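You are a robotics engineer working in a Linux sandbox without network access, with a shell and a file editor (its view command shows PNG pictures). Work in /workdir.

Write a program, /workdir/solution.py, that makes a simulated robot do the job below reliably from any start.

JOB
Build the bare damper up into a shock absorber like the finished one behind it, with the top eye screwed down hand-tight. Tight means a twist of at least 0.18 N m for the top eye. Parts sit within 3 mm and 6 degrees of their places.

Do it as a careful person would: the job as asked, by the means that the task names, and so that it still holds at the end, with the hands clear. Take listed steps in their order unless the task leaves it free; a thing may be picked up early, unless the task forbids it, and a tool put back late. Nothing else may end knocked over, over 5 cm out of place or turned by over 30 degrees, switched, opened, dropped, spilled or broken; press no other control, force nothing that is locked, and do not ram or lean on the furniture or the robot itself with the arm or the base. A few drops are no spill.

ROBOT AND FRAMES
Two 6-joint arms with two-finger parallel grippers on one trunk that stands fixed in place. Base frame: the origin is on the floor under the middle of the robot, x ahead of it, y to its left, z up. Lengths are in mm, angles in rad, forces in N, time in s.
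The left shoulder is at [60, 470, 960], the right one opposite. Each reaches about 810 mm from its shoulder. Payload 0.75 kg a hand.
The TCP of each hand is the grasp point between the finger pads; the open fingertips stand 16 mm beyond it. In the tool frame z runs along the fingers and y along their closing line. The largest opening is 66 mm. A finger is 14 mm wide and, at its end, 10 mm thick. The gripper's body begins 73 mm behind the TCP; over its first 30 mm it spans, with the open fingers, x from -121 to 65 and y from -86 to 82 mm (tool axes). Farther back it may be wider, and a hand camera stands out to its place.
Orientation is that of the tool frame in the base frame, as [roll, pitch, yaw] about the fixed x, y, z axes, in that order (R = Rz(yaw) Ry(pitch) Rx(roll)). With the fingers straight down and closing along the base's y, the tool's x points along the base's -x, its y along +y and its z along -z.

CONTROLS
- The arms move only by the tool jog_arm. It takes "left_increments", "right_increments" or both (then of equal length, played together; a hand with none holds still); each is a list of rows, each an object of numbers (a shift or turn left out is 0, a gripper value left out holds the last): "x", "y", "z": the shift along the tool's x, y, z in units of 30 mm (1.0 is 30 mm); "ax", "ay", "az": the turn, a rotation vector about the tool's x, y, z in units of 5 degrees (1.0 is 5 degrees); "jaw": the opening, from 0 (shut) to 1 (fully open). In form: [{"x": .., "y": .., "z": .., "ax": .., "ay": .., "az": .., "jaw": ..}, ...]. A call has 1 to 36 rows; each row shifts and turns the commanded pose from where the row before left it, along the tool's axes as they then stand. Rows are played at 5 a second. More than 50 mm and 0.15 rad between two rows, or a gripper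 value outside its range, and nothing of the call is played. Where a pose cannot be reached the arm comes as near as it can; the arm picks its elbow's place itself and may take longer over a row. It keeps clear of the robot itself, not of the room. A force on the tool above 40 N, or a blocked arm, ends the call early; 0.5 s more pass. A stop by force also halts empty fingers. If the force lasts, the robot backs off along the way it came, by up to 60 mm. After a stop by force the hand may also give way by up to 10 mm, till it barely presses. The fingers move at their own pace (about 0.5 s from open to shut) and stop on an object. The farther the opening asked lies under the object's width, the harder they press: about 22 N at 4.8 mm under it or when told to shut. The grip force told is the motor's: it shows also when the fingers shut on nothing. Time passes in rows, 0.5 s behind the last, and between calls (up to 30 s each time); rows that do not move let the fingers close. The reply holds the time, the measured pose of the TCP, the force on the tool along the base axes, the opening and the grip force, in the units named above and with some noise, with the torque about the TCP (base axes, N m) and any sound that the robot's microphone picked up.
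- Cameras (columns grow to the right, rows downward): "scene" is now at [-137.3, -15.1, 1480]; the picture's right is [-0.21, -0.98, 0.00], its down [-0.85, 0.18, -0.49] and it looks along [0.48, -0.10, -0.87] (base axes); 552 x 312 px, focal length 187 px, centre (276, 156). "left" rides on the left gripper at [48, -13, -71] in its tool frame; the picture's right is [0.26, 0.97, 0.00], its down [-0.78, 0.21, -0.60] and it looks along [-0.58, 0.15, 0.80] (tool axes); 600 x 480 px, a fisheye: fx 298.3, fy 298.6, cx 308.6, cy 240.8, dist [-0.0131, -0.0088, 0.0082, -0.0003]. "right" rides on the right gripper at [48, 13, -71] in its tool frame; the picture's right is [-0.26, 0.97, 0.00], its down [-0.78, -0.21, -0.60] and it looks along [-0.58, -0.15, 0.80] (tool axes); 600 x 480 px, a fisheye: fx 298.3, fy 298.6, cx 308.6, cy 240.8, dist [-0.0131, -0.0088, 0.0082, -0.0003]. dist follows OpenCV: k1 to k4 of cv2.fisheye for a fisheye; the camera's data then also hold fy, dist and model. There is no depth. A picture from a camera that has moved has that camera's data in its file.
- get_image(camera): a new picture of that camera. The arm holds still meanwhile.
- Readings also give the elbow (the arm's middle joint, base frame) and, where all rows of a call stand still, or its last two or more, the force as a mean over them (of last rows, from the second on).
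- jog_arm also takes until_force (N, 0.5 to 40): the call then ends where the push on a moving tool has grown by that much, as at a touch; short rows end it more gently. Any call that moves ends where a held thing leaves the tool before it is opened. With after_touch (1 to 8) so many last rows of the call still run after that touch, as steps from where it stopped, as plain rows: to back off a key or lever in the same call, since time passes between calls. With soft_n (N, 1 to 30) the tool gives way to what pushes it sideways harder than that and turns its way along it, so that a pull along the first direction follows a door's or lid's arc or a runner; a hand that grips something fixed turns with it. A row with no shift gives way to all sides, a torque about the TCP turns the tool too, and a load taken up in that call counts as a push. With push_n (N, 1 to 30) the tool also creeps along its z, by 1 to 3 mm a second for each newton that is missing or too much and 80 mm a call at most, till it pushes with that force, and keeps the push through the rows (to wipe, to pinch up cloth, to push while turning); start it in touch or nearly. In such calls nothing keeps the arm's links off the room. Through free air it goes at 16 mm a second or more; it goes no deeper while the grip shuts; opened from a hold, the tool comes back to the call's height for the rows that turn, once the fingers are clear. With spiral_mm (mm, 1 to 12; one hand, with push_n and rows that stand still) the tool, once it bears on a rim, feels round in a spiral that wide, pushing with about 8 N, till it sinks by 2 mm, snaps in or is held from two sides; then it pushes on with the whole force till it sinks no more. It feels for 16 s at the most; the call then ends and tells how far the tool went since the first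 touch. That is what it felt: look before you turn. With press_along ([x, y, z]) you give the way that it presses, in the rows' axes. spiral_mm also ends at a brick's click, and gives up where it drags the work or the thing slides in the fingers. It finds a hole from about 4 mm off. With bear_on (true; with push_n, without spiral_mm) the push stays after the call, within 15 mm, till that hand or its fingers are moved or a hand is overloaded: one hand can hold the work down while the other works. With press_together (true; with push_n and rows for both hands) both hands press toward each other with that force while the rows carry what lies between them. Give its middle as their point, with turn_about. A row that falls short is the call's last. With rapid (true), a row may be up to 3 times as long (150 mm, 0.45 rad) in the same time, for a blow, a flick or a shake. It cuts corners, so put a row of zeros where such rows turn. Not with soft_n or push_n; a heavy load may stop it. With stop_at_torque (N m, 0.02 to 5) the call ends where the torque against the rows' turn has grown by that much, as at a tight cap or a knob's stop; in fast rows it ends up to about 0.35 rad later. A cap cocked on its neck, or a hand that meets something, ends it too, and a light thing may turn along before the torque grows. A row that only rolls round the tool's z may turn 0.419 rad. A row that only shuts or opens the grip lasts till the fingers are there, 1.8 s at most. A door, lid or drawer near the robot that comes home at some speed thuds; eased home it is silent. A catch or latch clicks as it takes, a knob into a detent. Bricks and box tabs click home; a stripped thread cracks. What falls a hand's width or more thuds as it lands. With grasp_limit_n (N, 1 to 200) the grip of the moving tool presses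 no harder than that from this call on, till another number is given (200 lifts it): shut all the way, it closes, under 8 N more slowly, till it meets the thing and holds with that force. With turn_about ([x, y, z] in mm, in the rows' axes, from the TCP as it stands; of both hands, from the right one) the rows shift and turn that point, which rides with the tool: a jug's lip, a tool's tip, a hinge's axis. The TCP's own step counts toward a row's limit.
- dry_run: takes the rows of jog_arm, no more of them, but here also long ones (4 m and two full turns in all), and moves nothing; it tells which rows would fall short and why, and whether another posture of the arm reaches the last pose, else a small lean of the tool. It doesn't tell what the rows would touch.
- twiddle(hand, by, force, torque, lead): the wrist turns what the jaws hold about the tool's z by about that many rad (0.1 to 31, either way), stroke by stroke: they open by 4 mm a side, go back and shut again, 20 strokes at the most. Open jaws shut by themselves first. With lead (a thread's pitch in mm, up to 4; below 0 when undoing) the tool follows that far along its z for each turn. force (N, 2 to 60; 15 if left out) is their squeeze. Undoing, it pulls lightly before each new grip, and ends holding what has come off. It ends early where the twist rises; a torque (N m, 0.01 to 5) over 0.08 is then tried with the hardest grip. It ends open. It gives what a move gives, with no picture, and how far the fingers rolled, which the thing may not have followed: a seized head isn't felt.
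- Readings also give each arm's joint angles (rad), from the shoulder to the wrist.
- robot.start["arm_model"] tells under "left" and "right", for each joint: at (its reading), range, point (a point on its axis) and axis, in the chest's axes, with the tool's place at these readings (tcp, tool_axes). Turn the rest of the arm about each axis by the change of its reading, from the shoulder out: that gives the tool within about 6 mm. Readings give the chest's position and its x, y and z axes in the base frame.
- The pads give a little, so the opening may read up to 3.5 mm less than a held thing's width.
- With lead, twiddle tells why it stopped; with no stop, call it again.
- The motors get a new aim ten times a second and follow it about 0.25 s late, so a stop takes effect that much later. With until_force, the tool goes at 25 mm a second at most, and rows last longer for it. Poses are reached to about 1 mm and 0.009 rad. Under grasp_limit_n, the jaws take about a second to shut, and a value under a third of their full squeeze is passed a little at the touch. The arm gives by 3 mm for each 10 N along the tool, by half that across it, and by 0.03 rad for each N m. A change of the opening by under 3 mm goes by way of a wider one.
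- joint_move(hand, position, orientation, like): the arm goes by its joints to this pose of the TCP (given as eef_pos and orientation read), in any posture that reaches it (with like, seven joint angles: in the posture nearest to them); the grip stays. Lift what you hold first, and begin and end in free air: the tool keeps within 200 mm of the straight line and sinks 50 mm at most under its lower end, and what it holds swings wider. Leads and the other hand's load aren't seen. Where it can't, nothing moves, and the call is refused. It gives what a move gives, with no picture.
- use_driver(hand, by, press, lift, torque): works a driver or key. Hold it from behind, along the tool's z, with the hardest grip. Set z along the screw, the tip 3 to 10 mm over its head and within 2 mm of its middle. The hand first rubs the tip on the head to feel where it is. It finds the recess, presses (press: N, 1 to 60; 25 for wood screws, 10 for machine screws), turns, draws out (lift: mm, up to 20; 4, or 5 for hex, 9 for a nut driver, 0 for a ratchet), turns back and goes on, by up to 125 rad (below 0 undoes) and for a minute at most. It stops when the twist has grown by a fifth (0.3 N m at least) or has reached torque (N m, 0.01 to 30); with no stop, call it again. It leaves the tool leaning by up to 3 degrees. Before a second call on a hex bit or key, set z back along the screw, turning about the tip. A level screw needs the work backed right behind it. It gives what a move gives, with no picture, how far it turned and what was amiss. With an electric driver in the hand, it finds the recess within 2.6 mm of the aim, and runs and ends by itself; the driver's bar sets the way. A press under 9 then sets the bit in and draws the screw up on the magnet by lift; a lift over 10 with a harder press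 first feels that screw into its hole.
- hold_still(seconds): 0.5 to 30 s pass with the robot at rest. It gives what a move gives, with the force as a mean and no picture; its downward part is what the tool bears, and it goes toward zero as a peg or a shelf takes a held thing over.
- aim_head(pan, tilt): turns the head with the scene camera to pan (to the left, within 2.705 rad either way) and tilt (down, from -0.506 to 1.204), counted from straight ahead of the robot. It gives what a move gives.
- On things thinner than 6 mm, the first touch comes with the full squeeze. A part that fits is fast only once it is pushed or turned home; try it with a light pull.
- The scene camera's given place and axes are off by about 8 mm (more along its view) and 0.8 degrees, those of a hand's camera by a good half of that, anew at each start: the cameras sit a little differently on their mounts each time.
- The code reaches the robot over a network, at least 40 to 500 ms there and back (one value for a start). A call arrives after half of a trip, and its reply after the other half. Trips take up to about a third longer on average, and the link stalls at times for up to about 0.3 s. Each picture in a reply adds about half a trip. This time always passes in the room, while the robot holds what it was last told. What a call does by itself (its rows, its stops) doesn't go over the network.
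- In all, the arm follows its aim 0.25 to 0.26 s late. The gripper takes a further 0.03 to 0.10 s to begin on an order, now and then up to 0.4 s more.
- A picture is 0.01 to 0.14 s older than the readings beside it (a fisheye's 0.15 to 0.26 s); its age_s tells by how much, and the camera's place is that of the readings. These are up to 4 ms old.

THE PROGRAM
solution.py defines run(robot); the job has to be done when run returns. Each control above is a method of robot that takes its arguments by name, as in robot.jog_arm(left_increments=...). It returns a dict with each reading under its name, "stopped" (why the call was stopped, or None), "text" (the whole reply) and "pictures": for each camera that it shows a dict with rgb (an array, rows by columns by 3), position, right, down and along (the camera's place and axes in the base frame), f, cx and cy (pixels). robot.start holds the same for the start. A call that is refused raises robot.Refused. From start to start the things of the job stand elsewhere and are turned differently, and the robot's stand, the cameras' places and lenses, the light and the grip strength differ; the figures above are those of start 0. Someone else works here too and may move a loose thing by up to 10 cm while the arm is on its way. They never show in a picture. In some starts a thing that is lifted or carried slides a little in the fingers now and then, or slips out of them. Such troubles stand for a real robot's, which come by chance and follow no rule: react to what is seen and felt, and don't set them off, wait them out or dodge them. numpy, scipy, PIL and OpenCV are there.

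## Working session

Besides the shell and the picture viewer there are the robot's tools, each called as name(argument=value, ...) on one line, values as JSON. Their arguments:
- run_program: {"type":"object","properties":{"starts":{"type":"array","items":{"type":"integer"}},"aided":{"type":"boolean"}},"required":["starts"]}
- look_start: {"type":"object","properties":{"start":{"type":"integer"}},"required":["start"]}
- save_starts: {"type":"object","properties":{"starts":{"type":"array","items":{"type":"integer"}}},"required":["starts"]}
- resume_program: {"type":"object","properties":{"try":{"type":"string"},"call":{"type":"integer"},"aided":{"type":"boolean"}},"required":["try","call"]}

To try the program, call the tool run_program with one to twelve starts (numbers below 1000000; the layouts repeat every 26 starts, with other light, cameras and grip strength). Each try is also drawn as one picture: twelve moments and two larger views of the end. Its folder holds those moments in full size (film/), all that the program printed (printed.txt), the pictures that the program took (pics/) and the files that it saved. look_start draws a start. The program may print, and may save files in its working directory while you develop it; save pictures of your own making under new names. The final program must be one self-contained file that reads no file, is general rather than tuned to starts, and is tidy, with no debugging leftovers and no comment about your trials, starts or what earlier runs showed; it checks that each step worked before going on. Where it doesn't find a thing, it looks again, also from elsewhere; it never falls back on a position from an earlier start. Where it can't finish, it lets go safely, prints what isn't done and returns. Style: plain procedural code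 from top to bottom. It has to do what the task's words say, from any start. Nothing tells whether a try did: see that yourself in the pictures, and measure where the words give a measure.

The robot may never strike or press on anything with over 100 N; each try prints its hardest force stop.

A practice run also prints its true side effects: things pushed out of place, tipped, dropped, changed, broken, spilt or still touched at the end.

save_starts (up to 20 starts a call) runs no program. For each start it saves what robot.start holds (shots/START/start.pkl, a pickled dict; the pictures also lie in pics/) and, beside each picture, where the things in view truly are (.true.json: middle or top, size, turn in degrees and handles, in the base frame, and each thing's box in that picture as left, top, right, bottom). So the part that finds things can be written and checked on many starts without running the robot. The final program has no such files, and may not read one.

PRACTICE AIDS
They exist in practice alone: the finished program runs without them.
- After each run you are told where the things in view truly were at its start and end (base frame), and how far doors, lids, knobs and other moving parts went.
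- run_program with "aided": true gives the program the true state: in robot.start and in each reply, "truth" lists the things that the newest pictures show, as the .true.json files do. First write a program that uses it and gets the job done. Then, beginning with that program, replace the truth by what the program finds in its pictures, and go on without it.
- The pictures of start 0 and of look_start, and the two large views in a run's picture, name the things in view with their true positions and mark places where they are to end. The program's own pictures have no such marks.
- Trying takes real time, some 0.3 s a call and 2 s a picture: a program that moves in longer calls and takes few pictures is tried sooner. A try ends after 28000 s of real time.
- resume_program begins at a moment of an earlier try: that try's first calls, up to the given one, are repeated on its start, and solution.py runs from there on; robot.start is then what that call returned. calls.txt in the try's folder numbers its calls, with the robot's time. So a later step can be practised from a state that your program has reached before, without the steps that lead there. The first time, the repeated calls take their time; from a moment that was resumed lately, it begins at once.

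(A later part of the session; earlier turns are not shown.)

```bash
cd /workdir; cat src/b_see.py
```

```text
# ---------------------------------------------------------------- shapes
# A shape is a list of (kind, pose, data): solids that hide things, and edges that show in a picture.

def curve(points, kind="edge"):
    return [(kind, np.eye(4), (points, unit(np.gradient(points, axis=0))))]


def line(start, end):
    count = max(3, int(np.linalg.norm(np.subtract(end, start)) / 2.5))
    return curve(np.linspace(start, end, 2 * count + 1)[1::2])


def rim(radius, height):
    angles = np.linspace(0, 2 * np.pi, int(2.5 * radius) + 4, endpoint=False)
    return curve(np.column_stack([radius * np.cos(angles), radius * np.sin(angles), height + 0 * angles]))


def post(radius, bottom, top, kind="post"):
    return [(kind, pose((bottom + top) / 2 * Z), (radius, (top - bottom) / 2))]


def disc(radius, bottom, top):
    return post(radius, bottom, top) + rim(radius, bottom) + rim(radius, top)


def block(half_x, half_y, bottom, top):
    return [("block", pose((bottom + top) / 2 * Z), np.array([half_x, half_y, (top - bottom) / 2]))]


def polygon(corners, height):
    return [edge for k in range(len(corners)) for edge in line([*corners[k - 1], height], [*corners[k], height])]


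def placed(frame, shape):
    return [(kind, frame @ own, data) for kind, own, data in shape]


def coil():
    turns = np.linspace(0, COIL_TURNS[-1], 260)
    angles = 2 * np.pi * turns
    heights = np.interp(turns, COIL_TURNS, COIL_HEIGHTS)
    return curve(np.column_stack([COIL_RADIUS * np.cos(angles), COIL_RADIUS * np.sin(angles), heights]), "wire")


COIL_RADIUS, WIRE_RADIUS = 21.4, 2.8
COIL_TURNS, COIL_HEIGHTS = (0, 0.8, 6.7, 7.5), (3, 7.9, 108.3, 113.2)
ROD_TIP = 192.0
PLATE = [(-35, -42), (35, -42), (35, 42), (-35, 42)]
DAMPER = (block(35, 42, 0, 6.5) + polygon(PLATE, 0) + polygon(PLATE, 6.5) + block(16, 12, 7, 33)
          + [edge for x in (-23, 23) for y in (-30, 30) for edge in placed(pose((x, y, 0)), rim(7, 9))]
          + disc(22, 41, 44) + disc(15, 44, 113) + post(12, 113, 116, "core") + disc(5, 116, ROD_TIP))
EYE_RING = pose(32.5 * Z, turn(np.pi / 2 * X))
NUT = [(10.4 * np.cos(k * np.pi / 3), 10.4 * np.sin(k * np.pi / 3)) for k in range(6)]
SHAPES = {
    "collar": disc(25.4, 0, 7.5) + disc(18.2, 7.5, 18) + rim(15.5, 18),
    "bump stop": disc(13, 0, 21.3) + rim(5.1, 21.3),
    "spring": coil(),
    "cap": disc(25.5, 6.4, 18) + rim(5.3, 18),
    "top eye": (placed(EYE_RING, disc(15.2, -10, 10) + rim(11.6, -10.7) + rim(11.6, 10.7)) + post(9, 0, 16, "core")
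                + polygon(NUT, 0) + [edge for corner in NUT for edge in line([*corner, 0], [*corner, 15.5])]),
}
# Colour probes: (cue, weight, radius, height) of rings about a thing's upright axis.
PROBES = {
    "damper": [("red", 1, 30, 8), ("red", -1, 66, 0), ("wood", 0.4, 66, 0), ("dark", 0.35, 8, 60),
               ("dark", 0.35, 8, 100), ("red", -0.5, 8, 100), ("red", -0.5, 18, 140)],
    "finished": [("red", 0.6, 36, 8), ("red", 0.5, 18, 80), ("red", 0.5, 18, 140), ("dark", 0.6, 14, 175),
                 ("red", -0.6, 66, 0), ("dark", -0.4, 40, 175)],
    "collar": [("grey", 0.5, 21, 8), ("wood", -0.5, 21, 8), ("wood", 0.7, 35, 8), ("dark", -0.5, 21, 8),
               ("grey", -0.3, 35, 8), ("red", -1, 21, 8)],
    "bump stop": [("yellow", 0.5, 9, 8), ("yellow", 0.5, 9, 18), ("yellow", -0.7, 24, 8)],
    "spring": [("red", 0.5, 18, 18), ("red", 0.5, 18, 60), ("red", 0.5, 18, 100), ("red", -0.5, 42, 60),
               ("dark", -0.5, 8, 60)],
    "cap": [("grey", 0.5, 11, 18), ("grey", 0.5, 21, 18), ("dark", 0.2, 16, 18), ("grey", -0.5, 35, 18),
            ("wood", 0.3, 37, 18), ("red", -1, 35, 18)],
    "top eye": [("wood", -0.3, 5, 18), ("wood", -0.4, 8, 36), ("grey", 0.4, 8, 36), ("wood", 0.7, 27, 36),
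                ("yellow", -1, 5, 18), ("red", -1, 5, 18)],
}


def hidden(shape, points, eye):
    """Which points lie behind one of the shape's solids, seen from eye."""
    result = np.zeros(len(points), bool)
    for kind, frame, data in shape:
        if kind in ("edge", "wire"):
            continue
        start = (points - frame[:3, 3]) @ frame[:3, :3]
        way = (eye - points) @ frame[:3, :3] + 1e-9
        half = (data if kind == "block" else np.array([1e6, 1e6, data[1]])) - 0.15
        low, high = (-half - start) / way, (half - start) / way
        enter, leave = np.minimum(low, high).max(1), np.maximum(low, high).min(1)
        if kind != "block":
            square = (way[:, :2] ** 2).sum(1)
            middle = -(start[:, :2] * way[:, :2]).sum(1) / square
            depth = middle ** 2 - ((start[:, :2] ** 2).sum(1) - (data[0] - 0.15) ** 2) / square
            chord = np.sqrt(np.maximum(depth, 0))
            enter, leave = np.maximum(enter, middle - chord), np.minimum(leave, middle + chord)
        result |= np.maximum(enter, 0) < np.minimum(leave, 1)
    return result


def outline(shape, eye):
    """Points on the shape's edges and silhouettes seen from eye, their directions, and which are on red wire."""
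    edges = []
    for kind, frame, data in shape:
        local = carry(inverse(frame), eye)
        if kind == "edge":
            edges.append((frame, *data, False))
        elif kind == "wire":
            for along in (data[1], -data[1]):
                across = WIRE_RADIUS * unit(np.cross(along, local - data[0]))
                cosines = unit(data[0] + 1.6 * across - local) @ unit(data[0] - local).T
                bare = ((1 - cosines ** 2) * ((data[0] - local) ** 2).sum(1)).min(1) > WIRE_RADIUS ** 2
                edges.append((frame, (data[0] + across)[bare], along[bare], True))
        elif kind == "post" and np.hypot(*local[:2]) > 1.05 * data[0]:
            for side in (-1, 1):
                foot = turn((bearing(local) + side * np.arccos(data[0] / np.hypot(*local[:2]))) * Z) @ X * data[0]
                edges.append((frame, *line(foot - data[1] * Z, foot + data[1] * Z)[0][2], False))
    return (np.vstack([carry(frame, points) for frame, points, _, _ in edges]),
            np.vstack([along @ frame[:3, :3].T for frame, _, along, _ in edges]),
            np.concatenate([np.full(len(points), red) for _, points, _, red in edges]))


# ---------------------------------------------------------------- pictures

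def project(view, points):
    """The pixels of points given in the camera's axes."""
    across = np.hypot(points[..., 0], points[..., 1]) + 1e-9
    if "dist" in view:
        angle = np.arctan2(across, points[..., 2])
        scale = angle * np.polyval([*view["dist"][::-1], 1], np.minimum(angle, 1.4) ** 2) / across
    else:
        scale = 1 / np.maximum(points[..., 2], 1e-3)
    focal = [view["f"], view.get("fy", view["f"])]
    return points[..., :2] * scale[..., None] * focal + [view["cx"], view["cy"]]


def sample(image, pixels):
    flat = np.clip(pixels, -9, 9999).astype(np.float32).reshape(len(pixels), -1, 2)
    values = cv2.remap(image, flat[..., 0], flat[..., 1], cv2.INTER_LINEAR)
    return values.reshape(pixels.shape[:-1] + image.shape[2:])


def ramp(values, low, high):
    return np.clip((values - low) / (high - low), 0, 1)


def cues(view):
    """Maps of how red, yellow, dark, grey or wooden each pixel is, judged against the table around it."""
    if "cues" not in view:
        logs = np.log(cv2.GaussianBlur(view["rgb"].astype(np.float32), (0, 0), 0.6) + 10)
        tones = np.dstack([logs[..., 0] - logs[..., 1], logs[..., 1] - logs[..., 2], logs.mean(2)])
        warm, green, light = tones.transpose(2, 0, 1)
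        table = (view["free"] > 0) & (warm + green > 0.3) & (np.abs(warm - green + 0.1) < 0.17) & (light > 4.2)
        tones -= np.median(tones[table if table.sum() > 500 else view["free"] > 0], axis=0)
        table = view["free"] * (np.abs(tones) < [0.1, 0.12, 0.7]).all(2)
        sums = cv2.GaussianBlur((np.dstack([tones, np.ones_like(table)]) * table[..., None])[::4, ::4], (0, 0), 6)
        sums = cv2.resize(sums, table.shape[::-1])
        warm, green, light = (tones - sums[..., :3] / (sums[..., 3:] + 0.02)).transpose(2, 0, 1)
        maps = {"red": ramp(warm - green, 0.15, 0.4) * ramp(warm, -0.02, 0.1),
                "yellow": ramp(green - warm, 0.2, 0.45) * ramp(light, -0.9, -0.6),
                "dark": ramp(-light, 0.35, 0.8) * ramp(warm, 0.35, 0.1),
                "grey": ramp(-warm - green, 0.12, 0.32),
                "wood": ramp(np.hypot(warm, green), 0.2, 0.07) * ramp(np.abs(light), 0.5, 0.2)}
        view["cues"] = {name: (values * view["free"]).astype(np.float32) for name, values in maps.items()}
    return view["cues"]


def search(views, probes, centre, span, count):
    """The places on the table within span of centre where the probes fit best, as (pose, score)."""
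    step, border = 3, 24
    ticks = step * np.arange(-span // step - border, span // step + border + 1)
    grid = np.stack(np.meshgrid(centre[0] + ticks, centre[1] + ticks, [TABLE], indexing="ij"), -1)[:, :, 0]
    pixels = {height: [project(view, carry(inverse(view["pose"]), grid + height * Z)) for view in views]
              for height in {probe[3] for probe in probes}}
    offsets = step * np.hypot(*np.mgrid[-border:border + 1, -border:border + 1])
    scores = 0
    for cue, weight, radius, height in probes:
        ring = ramp(np.abs(offsets - radius), step, 0)
        hits = sum(sample(cues(view)[cue], at) for view, at in zip(views, pixels[height]))
        seen = sum(sample(view["free"], at) for view, at in zip(views, pixels[height]))
        hits, seen = (cv2.filter2D(layer, -1, ring / ring.sum()) for layer in (hits, seen))
        scores = scores + weight * hits / np.maximum(seen, 0.6)
    scores[np.linalg.norm(grid[..., :2] - centre[:2], axis=2) > span] = -9
    found = []
    while len(found) < count and scores.max() > -9:
        best = grid[np.unravel_index(scores.argmax(), scores.shape)]
        found.append((pose(best), scores.max()))
        scores[np.linalg.norm(grid - best, axis=2) < 30] = -9
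    return found


def edges_across(view, pixels, normals, red, reach):
    """Where along each normal the picture has edges, and how clear they are. On red wire only red ones count."""
    steps = np.arange(-reach - 1.5, reach + 1.51, 0.5)
    spots = pixels[:, None] + steps[:, None] * normals[:, None]
    along = (normals[:, ::-1] * [1, -1])[:, None]
    colours = sum(sample(view["soft"], spots + side * along) for side in (-1, 0, 1)) / 3
    changes = colours[:, 2:] - colours[:, :-2]
    slopes = np.where(red[:, None], np.maximum(changes @ [-0.7, 0.7, 0], 0), np.linalg.norm(changes, axis=2))
    before, here, after = slopes[:, :-2], slopes[:, 1:-1], slopes[:, 2:]
    peak = (here >= before) & (here > after)
    offsets = steps[2:-2] + 0.25 * (before - after) / np.minimum(before - 2 * here + after, -1e-6)
    return np.where(peak, offsets, 0), np.where(peak, here ** 2 / (here ** 2 + 64), 0) ** 2


def edge_terms(view, shape, frame, spread, width):
    """For the visible edge points of a shape: their pixel shift per unknown, and the edges near them."""
    to_camera = inverse(view["pose"]) @ frame
    eye = inverse(to_camera)[:3, 3]
    points, along, red = outline(shape, eye)
    pixels = project(view, carry(to_camera, points))
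    along = project(view, carry(to_camera, points + 0.1 * along)) - pixels
    length = np.linalg.norm(along, axis=1)
    keep = (length > 0.3 * np.median(length)) & (sample(view["free"], pixels) > 0.98)
    keep &= ~hidden(shape, points, eye) & ~hidden(view["screens"], carry(frame, points), view["pose"][:3, 3])
    if keep.sum() < 12:
        return None
    points, pixels, normals = points[keep], pixels[keep], unit(along[keep, ::-1] * [-1, 1])
    shifts = [((project(view, carry(to_camera @ nudge(1e-3 * twist), points)) - pixels) * normals).sum(1)
              for twist in spread.T]
    return (1e3 * np.array(shifts).T, *edges_across(view, pixels, normals, red[keep], np.ceil(2.5 * width)))


def fit(views, shape, frame, spread, widths=(6, 4, 2.5, 1.5, 1, 0.8)):
    """Move a shape from frame till its edges lie on those in the views.

    The columns of spread are the twists by which it may be off. Gives its pose, the share of its edge
    points that found an edge, and the information that the edges hold on the columns.
    """
    unknowns = np.zeros(spread.shape[1])
    for width in widths:
        terms = [edge_terms(view, shape, frame @ nudge(spread @ unknowns), spread, width) for view in views]
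        if not any(terms):
            return frame, 0.0, None
        shifts, offsets, clarity = (np.vstack(column) for column in zip(*filter(None, terms)))
        change = np.zeros_like(unknowns)
        for _ in range(6):
            pull = clarity * np.exp(-0.5 * ((offsets - (shifts @ change)[:, None]) / width) ** 2)
            matched = pull.sum(1) / (pull.sum(1) + 0.15)
            weighted = shifts.T * matched / max(width, 1.5) ** 2
            wanted = (pull * offsets).sum(1) / (pull.sum(1) + 1e-9)
            change = np.linalg.solve(weighted @ shifts + np.eye(len(change)), weighted @ wanted - unknowns)
        unknowns = unknowns + change
    return frame @ nudge(spread @ unknowns), matched.sum() / max(len(matched), 40), weighted @ shifts


def best_fit(views, shape, frames, spread, widths=(6, 4, 2.5, 1.5, 1, 0.8)):
    """Fit from several first guesses and finish the most promising ones."""
    rough = sorted((fit(views, shape, frame, spread, widths[:-2]) for frame in frames), key=lambda found: -found[1])
    return max((fit(views, shape, found[0], spread, widths[-3:]) for found in rough[:3]), key=lambda found: found[1])


# ---------------------------------------------------------------- the hand cameras

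# Corners of a finger in the tool frame, y counted outward from its inner face.
FINGER_CORNERS = np.array([[8.3, 0.39, 15.53], [-1.45, -0.03, 14.15], [-25.25, 6.64, -51.25], [17.9, 24.51, -35.48]])
FINGER_HULLS = (np.vstack([FINGER_CORNERS, [[-25, 24, -51], [21, 5, -40]]]),
                np.array([[22, 3, -38], [28, 3, -48], [28, 26, -48], [21, 26, -36], [-26, 5, -55], [-26, 26, -55],
                          [26, 3, -68], [26, 28, -68], [-23, 5, -74], [-23, 28, -74]]))


def drawn_mount(hand):
    """The camera's pose on the tool as the robot tells it."""
    along = unit(np.array([-0.5768, -0.1528 * SIDE[hand], 0.8025]))
    right = unit(np.cross(Z, along)) * -1
    return pose((48, 13 * SIDE[hand], -71), np.column_stack([right, np.cross(along, right), along]))


def on_fingers(points, opening):
    return [(points + opening / 2 * Y) * [1, side, 1] for side in (-1, 1)]


def clear_of_fingers(view, mount, opening):
    """1 where the picture shows the room, 0 on the fingers and outside the lens."""
    free = np.zeros(view["rgb"].shape[:2], np.uint8)
    cv2.circle(free, (int(view["cx"]), int(view["cy"])), 305, 1, -1)
    for hull in FINGER_HULLS:
        for corners in on_fingers(hull, opening):
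            points = np.linspace(corners[:, None], corners[None], 7).reshape(-1, 3)
            pixels = project(view, carry(inverse(mount), points))
            cv2.fillConvexPoly(free, cv2.convexHull(pixels.astype(np.int32)), 0)
    return cv2.erode(free, np.ones((7, 7)), borderValue=0).astype(np.float32)


def take_picture(camera):
    view = dict(now.robot.get_image(camera=camera)["pictures"][camera], screens=[])
    view["soft"] = cv2.GaussianBlur(16 * np.sqrt(view["rgb"].astype(np.float32) + 8), (0, 0), 0.6)
    view["free"] = np.ones(view["rgb"].shape[:2], np.float32)
    view["pose"] = pose(view["position"], np.column_stack([view["right"], view["down"], view["along"]]))
    return view


def measure_mount(hand, view):
    """Find from the edges of the open fingers how the camera sits on the tool."""
    edges = []
    for tip, heel, back, knuckle in on_fingers(FINGER_CORNERS, 66):
        for start, end, first, last in ((tip, heel, .15, .85), (heel, back, .03, .9), (tip, knuckle, .05, .75)):
            edges += line(start + first * (end - start), start + last * (end - start))
    view = dict(view, pose=drawn_mount(hand))
    guesses = [pose(shift) for shift in ((0, 0, 0), (4, 0, -4), (-4, 0, 4), (0, 5, 0), (0, -5, 0), (4, 0, 4), (-4, 0, -4))]
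    about_camera = pose(view["pose"][:3, 3])
    found, score, _ = best_fit([view], placed(inverse(about_camera), edges), [about_camera @ g for g in guesses],
                               np.diag([4, 4, 4, 0.004, 0.004, 0.004]), (10, 6, 4, 2.5, 1.5, 1, 0.8))
    note("mount", hand, score, (about_camera @ inverse(found) @ view["pose"])[:3, 3])  # DBG
    if score > now.mount_score[hand]:
        now.mount[hand], now.mount_score[hand] = about_camera @ inverse(found) @ view["pose"], score


def look(hand):
    """A picture from the hand's camera, with the camera's true pose as far as it is known."""
    view = take_picture(hand)
    if now.mount_score[hand] < 0.8 and opening(hand) > 64:
        measure_mount(hand, view)
    view.update(hand=hand, joints=read_joints(hand), free=clear_of_fingers(view, now.mount[hand], opening(hand)))
    view["pose"] = tool_pose(hand) @ now.mount[hand]
    keep_view(view)  # DBG
    return view


# ---------------------------------------------------------------- measuring the arms against the damper

def misfit(hand, sighting, errors):
    """The twist between the damper and where a sighting puts it, if the arm has these errors."""
    seen = tool_pose(hand, sighting["joints"], errors) @ sighting["damper"]
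    return twist_of(inverse(now.damper) @ seen)


def misfit_slopes(hand, sighting):
    errors = now.errors[hand]
    here = misfit(hand, sighting, errors)
    return np.array([misfit(hand, sighting, errors + 1e-4 * step) - here for step in np.diag(ARM_DOUBT)]).T / 1e-4


def play_in(slopes):
    """The covariance that play and reading steps of the joints add to a single sighting."""
    joints = slopes[:, :6] * 0.0012 / ARM_DOUBT[:6]
    return joints @ joints.T + np.diag([0.3, 0.3, 0.3, 0.0015, 0.0015, 0.0015]) ** 2


def calibrate(hand):
    """Solve for the arm's errors from all its sightings; the newest counts most."""
    for _ in range(3):
        information, pull = np.eye(len(ARM_DOUBT)), -now.errors[hand] / ARM_DOUBT
        for sighting in now.sightings[hand]:
            slopes = misfit_slopes(hand, sighting)
            age = 1 if sighting is now.sightings[hand][-1] else 3
            weighted = slopes.T @ np.linalg.inv(sighting["doubt"] + age * play_in(slopes))
            information += weighted @ slopes
            pull -= weighted @ misfit(hand, sighting, now.errors[hand])
        now.errors[hand] = now.errors[hand] + ARM_DOUBT * np.linalg.solve(information, pull)
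    now.doubt[hand] = np.linalg.inv(information)


def first_guesses(view, headings):
    """Poses of the damper to start from while the arm may be degrees off."""
    eye = view["pose"][:3, 3]
    spot = search([view], PROBES["damper"], now.damper[:3, 3], 120, 1)[0][0][:3, 3]
    swing = turn(np.cross(unit(now.damper[:3, 3] - eye), unit(spot - eye)))
    middle = pose(eye + unit(spot - eye) * np.linalg.norm(now.damper[:3, 3] - eye), swing @ now.damper[:3, :3])
    return [middle @ pose(axes=turn(heading * Z)) for heading in headings]


def sight_damper(view):
    """Fit the damper in a hand's picture and let that improve the arm's calibration. True if it was seen."""
    hand = view["hand"]
    sighting = {"joints": view["joints"], "damper": inverse(tool_pose(hand, view["joints"])) @ now.damper}
    slopes = misfit_slopes(hand, sighting)
    spread = np.linalg.cholesky(slopes @ now.doubt[hand] @ slopes.T + 9 * play_in(slopes))
    shape = DAMPER + [piece for name, frame in now.fitted.items() for piece in placed(frame, SHAPES[name])]
    first_of_all = not any(now.sightings.values())
    if now.sightings[hand]:
        guesses = [now.damper]
    else:
        guesses = first_guesses(view, np.arange(-1.4, 1.6, 0.26) if first_of_all else (-0.12, 0, 0.12))
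    if len(now.sightings[hand]) < 3:
        found, score, information = best_fit([view], shape, guesses, spread, (10, 8, 6, 4, 3, 2, 1.5, 1, 0.8))
    else:
        found, score, information = fit([view], shape, now.damper, spread, (4, 2.5, 1.5, 1, 0.8))
    note("damper", hand, score, twist_of(inverse(now.damper) @ found) * DEG)  # DBG
    overlay(view, shape, found)  # DBG
    if score < 0.55:
        return False
    if first_of_all:
        now.damper = pose(now.damper[:3, 3], turn(bearing(found[:, 0]) * Z))
    sighting["damper"] = now.mount[hand] @ inverse(view["pose"]) @ found
    sighting["doubt"] = spread @ np.linalg.inv(information + 0.05 * np.eye(6)) @ spread.T
    now.sightings[hand].append(sighting)
    calibrate(hand)
    view["pose"] = now.damper @ inverse(found) @ view["pose"]
    return True
```

```bash
cd /workdir; cat src/c_find.py src/e_start.py
```

```text
# ---------------------------------------------------------------- the parts and where they are

# radius and height; the height of its foot above the table once it is fitted; the height of the
# fingertips above its foot when gripped; the widths that the shut fingers may then read.
PARTS = {
    "collar": SimpleNamespace(radius=25.5, height=18, seat=44, tips=3, widths=(31, 53)),
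    "bump stop": SimpleNamespace(radius=13, height=22, seat=115, tips=5, widths=(20, 28)),
    "spring": SimpleNamespace(radius=24.5, height=115, seat=51.5, tips=80, widths=(42, 51)),
    "cap": SimpleNamespace(radius=25.5, height=18, seat=161, tips=5, widths=(46, 53)),
    "top eye": SimpleNamespace(radius=18, height=48, seat=179, tips=24, widths=(16, 33)),
}
HEADINGS = {"spring": np.arange(8) * np.pi / 4, "top eye": np.arange(6) * np.pi / 6}
ON_TABLE = np.diag([3, 3, 1, 0.004, 0.004, 0.25])


def pillars(without=None):
    """Everything on the table as upright cylinders: rows of x, y, radius and the height of the top."""
    things = [(now.damper, *size) for size in ((50, 10), (22, 44), (15, 116), (5, ROD_TIP))]
    things += [(now.damper, PARTS[name].radius, PARTS[name].seat + PARTS[name].height) for name in now.fitted]
    things += [(frame, PARTS[name].radius, PARTS[name].height) for name, frame in now.loose.items() if name != without]
    for frame in now.finished:
        things += [(frame, 30, 235), (frame, 55, 10)] + [(frame @ pose((-58, y, 0)), 16, 32) for y in range(-40, 41, 20)]
    return np.array([(*frame[:2, 3], radius, TABLE + top) for frame, radius, top in things])


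def room_at(place, without=None):
    """How far the nearest thing's side is from this place on the table."""
    things = pillars(without)
    return (np.linalg.norm(things[:, :2] - place[:2], axis=1) - things[:, 2]).min()


def screens(without=None):
    """The solids that may hide a part from a camera."""
    return [solid for x, y, radius, top in pillars(without) if top > TABLE + 40
            for solid in placed(pose((x, y, 0)), post(radius, TABLE, top, "core"))]


def in_sight(view, frame, name):
    """The share of the part's outline that the view would show if it stood at frame."""
    part = PARTS[name]
    points = carry(frame, np.vstack([rim(part.radius, level * part.height)[0][2][0] for level in (0.2, 1)]))
    free = sample(view["free"], project(view, carry(inverse(view["pose"]), points)))
    return (free * ~hidden(screens(name), points, view["pose"][:3, 3])).mean()


def fit_part(name, views, frame, headings=(0,)):
    """Fit a part near frame in the views that show it best. Gives its pose and how well it fits."""
    def merit(view):
        return in_sight(view, frame, name) / np.linalg.norm(view["pose"][:3, 3] - frame[:3, 3])

    views = [dict(view, screens=screens(name)) for view in sorted(views, key=merit)[-2:]]
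    distance = np.linalg.norm(views[-1]["pose"][:3, 3] - frame[:3, 3])
    widths = (8, 5, 3, 2, 1.5, 1, 0.8) if distance < 220 else (3, 2, 1.5, 1, 0.8)
    guesses = [frame @ pose(axes=turn(heading * Z)) for heading in headings]
    found, score, _ = best_fit(views, SHAPES[name], guesses, ON_TABLE, widths)
    overlay(views[-1], SHAPES[name], found)  # DBG
    return found, score


def locate(name, views, centre, span):
    """The pose of a part that stands within span of centre, or None if the views do not show it."""
    best, best_score = None, 0
    for frame, colour in search(views, PROBES[name], centre, span, 5):
        if colour > 0.3 and colour + 0.9 > best_score and room_at(frame[:3, 3], name) > 0:
            found, score = fit_part(name, views, frame, HEADINGS.get(name, (0,)))
            note("  candidate", name, found[:3, 3], np.degrees(bearing(found[:, 0])), colour, score)  # DBG
            if score > 0.45 and colour + score > best_score:
                best, best_score = found, colour + score
    return best


# ---------------------------------------------------------------- looking over the table

def begin(robot):
    now.robot, now.reading = robot, robot.start
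    now.robot = Counted(robot)  # DBG
    now.command = {hand: read_joints(hand) for hand in SIDE}
    now.leads = {hand: LEADS.copy() for hand in SIDE}
    now.parked = {hand: False for hand in SIDE}
    now.errors = {hand: np.zeros(len(ARM_DOUBT)) for hand in SIDE}
    now.doubt = {hand: np.eye(len(ARM_DOUBT)) for hand in SIDE}
    now.mount = {hand: drawn_mount(hand) for hand in SIDE}
    now.mount_score = {hand: 0.0 for hand in SIDE}
    now.sightings = {hand: [] for hand in SIDE}
    now.damper, now.held, now.finished = None, None, []
    now.loose, now.fitted = {}, {}


def find_damper():
    """Find the damper and the finished shock roughly, with the head camera."""
    for hand in SIDE:
        now.parked[hand] = follow(hand, straight(hand, tool_pose(hand), rest_pose(hand)), 40, 66)
    for pan, tilt in ((0, 0.9), (0.3, 1.0), (-0.3, 0.8)):
        now.reading = now.robot.aim_head(pan=pan, tilt=tilt)
        view = take_picture("scene")
        keep_view(view)  # DBG
        damper, score = search([view], PROBES["damper"], np.array([420, 0]), 330, 1)[0]
        note("scene damper", damper[:3, 3], score)  # DBG
        if score > 1.2:
            now.damper = damper
            now.finished = [search([view], PROBES["finished"], damper[:3, 3], 420, 1)[0][0]]
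            return
    raise Unfinished("the damper is not to be seen")


def find_finished(views):
    for frame, score in search(views, PROBES["finished"], now.damper[:3, 3], 420, 4):
        note("finished", frame[:3, 3], score)  # DBG
        if score > 0.9 and np.linalg.norm(frame[:3, 3] - now.damper[:3, 3]) > 100:
            shape = DAMPER + [piece for name in ("collar", "cap")
                              for piece in placed(pose(PARTS[name].seat * Z), SHAPES[name])]
            guesses = [frame @ pose((x, y, 0), now.damper[:3, :3]) for x in (-10, 10) for y in (-10, 10)]
            found, score, _ = best_fit(views, shape + post(24, 52, 167, "core"), guesses, 2 * ON_TABLE,
                                       (5, 3, 2, 1.5, 1, 0.8))
            note("finished", twist_of(inverse(now.damper) @ found) * DEG, score)  # DBG
            now.finished = [pose(found[:3, 3], now.damper[:3, :3])]
            return


def measure_arm(hand):
    """Look at the damper from several sides, which calibrates the arm. Gives the views."""
    views = []
    for slant, distance, swing in ((0.4, 410, 0), (0.66, 340, 0.7), (0.66, 340, -0.7), (0.7, 270, 0),
                                   (0.3, 440, 0.3), (0.55, 330, -0.3), (0.5, 300, 0.4)):
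        travel(hand, viewpoint(hand, now.damper[:3, 3] + 60 * Z, slant, distance, swing), 66)
        view = look(hand)
        if sight_damper(view):
            views.append(view)
        if len(views) == 4:
            return views
    raise Unfinished(f"the {hand} camera does not find the damper")


def survey():
    """Calibrate both arms and find the parts in the same pictures."""
    find_damper()
    views = measure_arm("left") + measure_arm("right")
    find_finished(views)
    for name in ("spring", "bump stop", "cap", "collar", "top eye"):
        frame = locate(name, views, now.damper[:3, 3], 340)
        if frame is not None:
            now.loose[name] = frame
```

```bash
cd /workdir; cat src/d_move.py
```

```text
# ---------------------------------------------------------------- keeping the hand clear

def box_points(xs, ys, zs):
    ticks = [np.linspace(low, high, int(abs(high - low) / 13) + 2) for low, high in (xs, ys, zs)]
    return np.stack(np.meshgrid(*ticks), -1).reshape(-1, 3)


FINGER_BULK = np.vstack([box_points((-4, 10), (0, 9), (3, 16)), box_points((-10, 17), (0, 18), (-20, -10)),
                         box_points((-22, 30), (3, 27), (-71, -35))])
HAND_BULK = np.vstack([box_points((-14, 22), (-77, 77), (-84, -71)), box_points((-28, 28), (-77, 77), (-96, -85)),
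                       box_points((-37, -24), (-15, 15), (-90, -82)), box_points((-106, -24), (-24, 24), (-135, -91)),
                       box_points((-117, -107), (-24, 24), (-120, -104)), box_points((-37, 22), (-37, 37), (-220, -103))])
CAMERA_BULK = np.vstack([box_points((28, 45), (6, 20), (-88, -78)), box_points((46, 66), (0, 25), (-90, -66))])
DECK_EDGE, DECK_TOP = 172, 834  # the robot's own deck


def bulk(hand, gap):
    return np.vstack([*on_fingers(FINGER_BULK, gap), HAND_BULK, CAMERA_BULK * [1, SIDE[hand], 1]])


def clearance(points, things):
    """The least distance of these points from the cylinders and from the robot's deck."""
    aside = np.linalg.norm(points[:, None, :2] - things[:, :2], axis=2) - things[:, 2]
    above = points[:, 2:] - things[:, 3]
    return min(np.maximum(aside, above).min(), np.maximum(points[:, 0] - DECK_EDGE, points[:, 2] - DECK_TOP).min())


def within_reach(hand, tool):
    """The pose, drawn in toward the shoulder as far as the arm needs."""
    inward = unit((shoulder(hand) - tool[:3, 3]) * [1, 1, 0])
    for distance in range(0, 400, 5):
        joints = joints_for(hand, pose(distance * inward) @ tool)
        if joints[1] < JOINT_HIGH[1] and min(joints[2], joints[2] + now.errors[hand][2]) > JOINT_LOW[2]:
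            break
    return pose(distance * inward) @ tool


# ---------------------------------------------------------------- moving

LEADS = np.array([[-0.003, -0.018, -0.006, -0.01, -0.01, -0.007], [0.003, 0.005, 0.014, 0.01, 0.003, 0.007]])


def opening(hand):
    return now.reading[hand + "_gripper_width"]


def row(twist=np.zeros(6)):
    values = np.r_[twist[:3] / 30, np.degrees(twist[3:]) / 5]
    return dict(zip(("x", "y", "z", "ax", "ay", "az"), map(float, values)))


def jog(hand, rows, **options):
    """Play rows. True if they all ran; if not, the robot's command starts anew from where the arm is."""
    for first in range(0, len(rows), 36):
        now.reading = now.robot.jog_arm(**{hand + "_increments": rows[first:first + 36]}, **options)
        ran = not now.reading["stopped"] and not any("out of reach" in key for key in now.reading)
        if not ran or "push_n" in options or "soft_n" in options:
            now.command[hand] = read_joints(hand)
            note("  jog", hand, options, now.reading["stopped"], extras(now.reading))  # DBG
        if not ran:
            return False
    return True


def follow(hand, postures, pace, gap=None, **options):
    """Command the arm through these joint postures, by at most pace mm a row."""
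    frames = [chain(now.command[hand])[-1]]
    for start, end in zip([now.command[hand], *postures], postures):
        length = np.linalg.norm(chain(end)[-1][:3, 3] - chain(start)[-1][:3, 3])
        swing = np.abs(end - start)[:5].sum() + abs(end[5] - start[5])
        count = int(max(length / pace, swing / 0.14)) + 1
        frames += [chain(joints)[-1] for joints in np.linspace(start, end, count + 1)[1:]]
    rows = [row(twist_of(inverse(start) @ end)) for start, end in zip(frames, frames[1:])] + [row()]
    if gap is not None:
        rows[0]["jaw"] = min(gap / 66, 1.0)
    now.command[hand] = postures[-1]
    return jog(hand, rows, **options)


def straight(hand, start, end):
    """Joint postures along the straight way between two poses."""
    swing = twist_of(inverse(start) @ end)[3:]
    count = int(np.linalg.norm(end[:3, 3] - start[:3, 3]) / 20) + 1
    return [joints_for(hand, within_reach(hand, pose(start[:3, 3] + share * (end[:3, 3] - start[:3, 3]),
                                                     start[:3, :3] @ turn(share * swing))))
            for share in np.linspace(0, 1, count + 1)[1:]]


def glide(hand, target, pace=5, **options):
    """Go straight to a pose nearby.

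    The joints stick, so each is commanded ahead by the lead that it needed when it last turned that way.
    """
    leads, before = now.leads[hand], read_joints(hand)
    lead, postures = now.command[hand] - before, []
    for joints in straight(hand, tool_pose(hand), target):
        way, moving = (joints > before).astype(int), np.abs(joints - before) > 0.001
        lead, last_lead = np.where(moving, leads[way, range(6)], lead), lead
        postures += [before + lead] * bool(np.abs(lead - last_lead).max() > 0.005) + [joints + lead]
        before = joints
    at_rest = np.r_[joints[0] + leads[:, 0].mean(), postures[-1][1:]]
    ran = follow(hand, postures + [at_rest], pace, **options)
    if ran:
        needed = np.clip(postures[-1] - read_joints(hand), LEADS[way, range(6)] - 0.015, LEADS[way, range(6)] + 0.015)
        leads[way, range(6)] += moving * 0.7 * (needed - leads[way, range(6)])
    note("  glide", hand, np.r_[tool_pose(hand)[:3, 3] - target[:3, 3], twist_of(tool_pose(hand) @ inverse(target))[3:]] * DEG, now.reading[hand + "_contact_force"], (way * 2 - 1) * moving, ((read_joints(hand) - joints) * 1000).round().astype(int))  # DBG
    return ran


def route(hand, goal):
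    """Joint postures that lead up, across over everything, and down to goal."""
    start, things, points = tool_pose(hand), pillars(), bulk(hand, 66)[::2]
    if now.held:
        part = PARTS[now.held.name]
        points = np.vstack([points, carry(now.held.pose, rim(part.radius, 0)[0][2][0])])
    best = (-np.inf, None)
    for level in range(int(TABLE) + 70, 1150, 25):
        rise = straight(hand, start, raised(start, max(level - start[2, 3], 0)))
        summit = raised(goal, max(level - goal[2, 3], 20))
        fall = straight(hand, summit, summit) + straight(hand, summit, goal)
        room = min(clearance(carry(tool_pose(hand, joints), points), things)
                   for joints in np.linspace(rise[-1], fall[0], 16))
        if room > best[0]:
            best = (room, rise + fall)
        if room > 30:
            break
    note("  route", hand, level, best[0])  # DBG
    return best[1]


def travel(hand, goal, gap=None):
    """Bring the hand to goal from above, with the other hand parked."""
    for other in SIDE:
        if other != hand:
            park(other)
    now.parked[hand] = False
    if not any(follow(hand, route(hand, goal), 25 if now.held else 35, gap) for _ in range(3)):
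        raise Unfinished(f"the {hand} arm is blocked on its way")


def rest_pose(hand):
    """High up in front of the hand's own shoulder."""
    return pose(shoulder(hand) + [270, 40 * SIDE[hand], 140], leaning(0, 0))


def park(hand):
    if not now.parked[hand]:
        now.parked[hand] = any(follow(hand, route(hand, rest_pose(hand)), 40, 66) for _ in range(3))


def set_fingers(hand, gap):
    jog(hand, [dict(row(), jaw=min(gap / 66, 1.0)), row()])


def viewpoint(hand, target, slant, distance, swing=0.0):
    """A free pose from which the hand's camera sees target, looking down at slant from the vertical."""
    heading = bearing(target - shoulder(hand))
    options = []
    for extra in (0, 0.4, -0.4, 0.8, -0.8, 1.3, -1.3):
        for lift in (0, 40, 80, 140):
            for tilt in (slant - 0.3, slant - 0.5, 0):
                eye = target - distance * leaning(slant, heading + swing + extra)[:, 2] + lift * Z
                axes = leaning(tilt, heading + swing + extra)
                tool = within_reach(hand, pose(eye - axes @ now.mount[hand][:3, 3], axes))
                room = clearance(carry(tool, bulk(hand, 66)), pillars())
                blind = hidden(screens(), target[None] + [[0, 0, 0]], eye).any() and room_at(target) > 0
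                trouble = 20 * max(0.05 - slack(hand, tool), 0) + max(35 - room, 0) / 5 + blind
                options.append((trouble + abs(extra) / 2 + lift / 150 + abs(slant - 0.3 - tilt), tool))
                if options[-1][0] < 0.01:
                    return tool
    return min(options, key=lambda option: option[0])[1]


# ---------------------------------------------------------------- choosing a grip

TILTS = np.radians([0, 12, 22, 32, 40])


def holding_pose(name, place, tilt, heading):
    """The tool pose that holds a part which stands at place."""
    axes = leaning(tilt, heading)
    pad, lowest = axes @ [0 if name == "top eye" else 3, 0, 9], axes @ [8, 0, 15.7]
    return pose(place - [pad[0], pad[1], lowest[2]] + PARTS[name].tips * Z, axes)


def grip_gap(name):
    """How wide the fingers open around a part."""
    return min(PARTS[name].widths[1] + 20, 66)


def awkwardness(hand, tool, rise, gap, things):
    """How bad a pose is that the hand comes down to from rise above it; infinite where it cannot."""
    leeway = min(slack(hand, tool), slack(hand, raised(tool, rise)))
    if leeway < 0:
        return np.inf
    room = clearance(carry(tool, bulk(hand, gap)), things)
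    if room < 3:
        return np.inf
    joints = joints_for(hand, tool)
    stretch = max(0.95 - joints_for(hand, raised(tool, rise))[2], 0)
    return ((max(22 - room, 0) / 7) ** 2 + 6 * max(0.25 - leeway, 0) + 4 * stretch
            + 0.5 * abs(joints[3]) + 0.15 * abs(joints[5]))


def least_awkward(hand, tools, rise, gap, things):
    return min(((awkwardness(hand, tool, rise, gap, things), tool) for tool in tools), key=lambda pair: pair[0])


def pick_pose(hand, name, frame, tilt):
    """The best way for this hand to take a part at frame with this tilt, as (awkwardness, tool pose)."""
    if name == "top eye":
        headings = bearing(frame[:, 0]) + np.array([0, np.pi])
    else:
        headings = np.radians(np.arange(0, 360, 12))
    tools = [holding_pose(name, frame[:3, 3], tilt, heading) for heading in headings]
    return least_awkward(hand, tools, 45, grip_gap(name), pillars(name))


def hover_pose(hand, name, tilt):
    """The best way for this hand to hold a part over the rod with this tilt, as (awkwardness, tool pose)."""
    if name == "top eye" and tilt > 0:
        return np.inf, None
    place = now.damper[:3, 3] + (ROD_TIP + 20) * Z
    outward = bearing(place - shoulder(hand))
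    tools = [holding_pose(name, place, tilt, outward + swing) for swing in (0, 0.4, -0.4, 0.8, -0.8, 1.3, -1.3)]
    drop = ROD_TIP + 20 - max(PARTS[name].seat, ROD_TIP - 90 - PARTS[name].tips)
    cost, tool = least_awkward(hand, [raised(tool, -drop) for tool in tools], drop, grip_gap(name),
                               pillars(name)[4 + len(now.fitted):])
    return cost, raised(tool, drop)


def direct_plans(name, frame):
    """Ways to take a part from frame and put it on with the same hand: (cost, hand, tilt, tool), best first."""
    plans = []
    for hand in SIDE:
        for tilt in TILTS:
            putting = hover_pose(hand, name, tilt)[0]
            if putting < np.inf:
                taking, tool = pick_pose(hand, name, frame, tilt)
                plans.append((taking + putting + 2 * tilt + 0.3 * now.parked[hand], hand, tilt, tool))
    return sorted(plans, key=lambda plan: plan[0])
```

```bash
cd /workdir; cat src/f_work.py src/p_run.py
```

```text
# ---------------------------------------------------------------- taking a part

def look_closely(hand, name):
    """Correct the pose of a loose part from a picture taken just above it. False if it is not there."""
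    view = look(hand)
    before = now.loose[name]
    found, score = fit_part(name, [view], before, HEADINGS[name] if name == "spring" else (0,))
    note("close look", name, twist_of(inverse(before) @ found) * DEG, score)  # DBG
    if score < 0.5:
        return False
    now.loose[name] = pose(found[:3, 3], turn(bearing(found[:, 0]) * Z))
    return True


def holds(hand, name):
    low, high = PARTS[name].widths
    return low < opening(hand) < high


def pick(hand, name, tilt, tool):
    """Grip a loose part and lift it. True if the hand then holds it."""
    part, heading = PARTS[name], bearing(-tool[:, 0])
    turned = heading - bearing(now.loose[name][:, 0])
    travel(hand, raised(tool, part.height - part.tips + 45), grip_gap(name))
    for height in (part.height - part.tips + 8, 6):
        if not look_closely(hand, name):
            return False
        if name == "top eye":
            heading = bearing(now.loose[name][:, 0]) + turned
        tool = holding_pose(name, now.loose[name][:3, 3], tilt, heading)
        glide(hand, raised(tool, height))
    glide(hand, tool, 3)
    set_fingers(hand, 0)
    note("gripped", name, opening(hand), now.reading[hand + "_gripper_force"])  # DBG
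    if not holds(hand, name):
        set_fingers(hand, grip_gap(name))
        return False
    in_hand = inverse(tool_pose(hand)) @ now.loose.pop(name)
    in_hand[1, 3] = 0
    now.held = SimpleNamespace(name=name, pose=in_hand)
    return True


def look_at_held(hand):
    """Measure how the part lies in the fingers. Gives the view, or None if the part is not seen there."""
    name, before = now.held.name, now.held.pose
    view = look(hand)
    tool = view["pose"] @ inverse(now.mount[hand])
    pad, to_part = carry(inverse(before), 9 * Z), before[:3, :3].T
    spread = [np.r_[to_part @ shift, 0, 0, 0] for shift in np.diag([3, 0.7, 3])]
    spread += [np.r_[np.cross(pad, to_part @ swing), to_part @ swing] for swing in np.diag([0.015, 0.08, 0.015])]
    spread += [np.r_[0, 0, 0, 0, 0, 0.15 if name == "spring" else 0.02]]
    found, score, _ = fit([view], SHAPES[name], tool @ before, np.array(spread).T, (10, 7, 5, 3, 2, 1.5, 1, 0.8))
    overlay(view, SHAPES[name], found)  # DBG
    note("in hand", name, twist_of(inverse(before) @ inverse(tool) @ found) * DEG, (inverse(tool) @ found)[:3, 3], score, opening(hand))  # DBG
    if score < 0.35:
        return None
    now.held.pose = inverse(tool) @ found
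    view["screens"] = placed(found, post(PARTS[name].radius + 1, 0, PARTS[name].height, "core"))
    return view


# ---------------------------------------------------------------- putting a part on

def held_frame(hand):
    return tool_pose(hand) @ now.held.pose


def foot_height(hand):
    return held_frame(hand)[2, 3] - TABLE


def over_rod(hand, height):
    """The tool pose that has the held part upright on the damper's axis, its foot at this height."""
    axes = held_frame(hand)[:3, :3]
    upright = turn(np.cross(axes[:, 2], Z)) @ axes
    return pose(now.damper[:3, 3] + height * Z, upright) @ inverse(now.held.pose)


def press_down(hand, force, **options):
    """Push the held part straight down with this force."""
    down = tool_pose(hand)[:3, :3].T @ -Z
    jog(hand, [row()] * 5, push_n=force, press_along=down.tolist(), **options)
    note("pressed", held_frame(hand)[:3, 3] - now.damper[:3, 3], now.reading[hand + "_contact_force"])  # DBG


def lowest_foot(hand):
    """How far down the held part can be carried before the rod would meet the gripper."""
    rod = pillars()[3:4]
    heights = np.arange(ROD_TIP, PARTS[now.held.name].seat, -2)
    return min(height for height in heights if clearance(carry(over_rod(hand, height), HAND_BULK), rod) > 5)


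def let_go(hand):
    """Open the fingers and lift them clear of the rod."""
    name, now.held = now.held.name, None
    set_fingers(hand, grip_gap(name))
    tool = tool_pose(hand)
    glide(hand, raised(tool, max(TABLE + ROD_TIP + 45 - tool[2, 3], 45)), 12)


def put_on(hand, name):
    part = PARTS[name]
    view = look_at_held(hand)
    if view is None:
        return False
    sight_damper(view)
    settle(hand, over_rod(hand, ROD_TIP + 8))
    if name == "collar":
        for height in (135, 120):
            glide(hand, over_rod(hand, height))
        glide(hand, over_rod(hand, lowest_foot(hand)), 3, until_force=12)
    elif name == "spring":
        for height in (135, 120, 75, 65):
            glide(hand, over_rod(hand, height), until_force=15)
        press_down(hand, 8, spiral_mm=4)
    else:
        press_down(hand, 8, spiral_mm=5)
    look_at_held(hand)
    return True


def check_seat(hand, name, frame):
    """Look from the side whether the part sits in its place on the damper."""
    part = PARTS[name]
    travel(hand, viewpoint(hand, now.damper[:3, 3] + (part.seat / 2 + 50) * Z, 0.85, 200), 66)
    view = look(hand)
    sight_damper(view)
    view["screens"] = placed(now.damper, DAMPER)
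    seat = now.damper @ pose(part.seat * Z)
    guesses = [seat @ pose(axes=turn(heading * Z)) for heading in HEADINGS.get(name, (0,))]
    found, score, _ = best_fit([view], SHAPES[name], guesses, np.diag([0.7, 0.7, 4, 0.02, 0.02, 0.25]))
    overlay(view, SHAPES[name], found)  # DBG
    note("seat", name, twist_of(inverse(now.damper) @ found) * DEG, score)  # DBG
    now.fitted[name] = inverse(now.damper) @ found


def run(robot):
    begin(robot)
    try:
        survey()
        for name in list(PARTS):
            checkpoint(name)
            cost, hand, tilt, tool = direct_plans(name, now.loose[name])[0]
            note("=== plan", name, cost, hand, np.degrees(tilt), np.degrees(bearing(-tool[:, 0])))
            if not pick(hand, name, tilt, tool): break
            travel(hand, hover_pose(hand, name, tilt)[1])
            if name == "top eye":
                checkpoint("hover"); break
            put_on(hand, name)
            frame = held_frame(hand)
            let_go(hand)
            check_seat(hand, name, frame)
    finally:
        dump()
```

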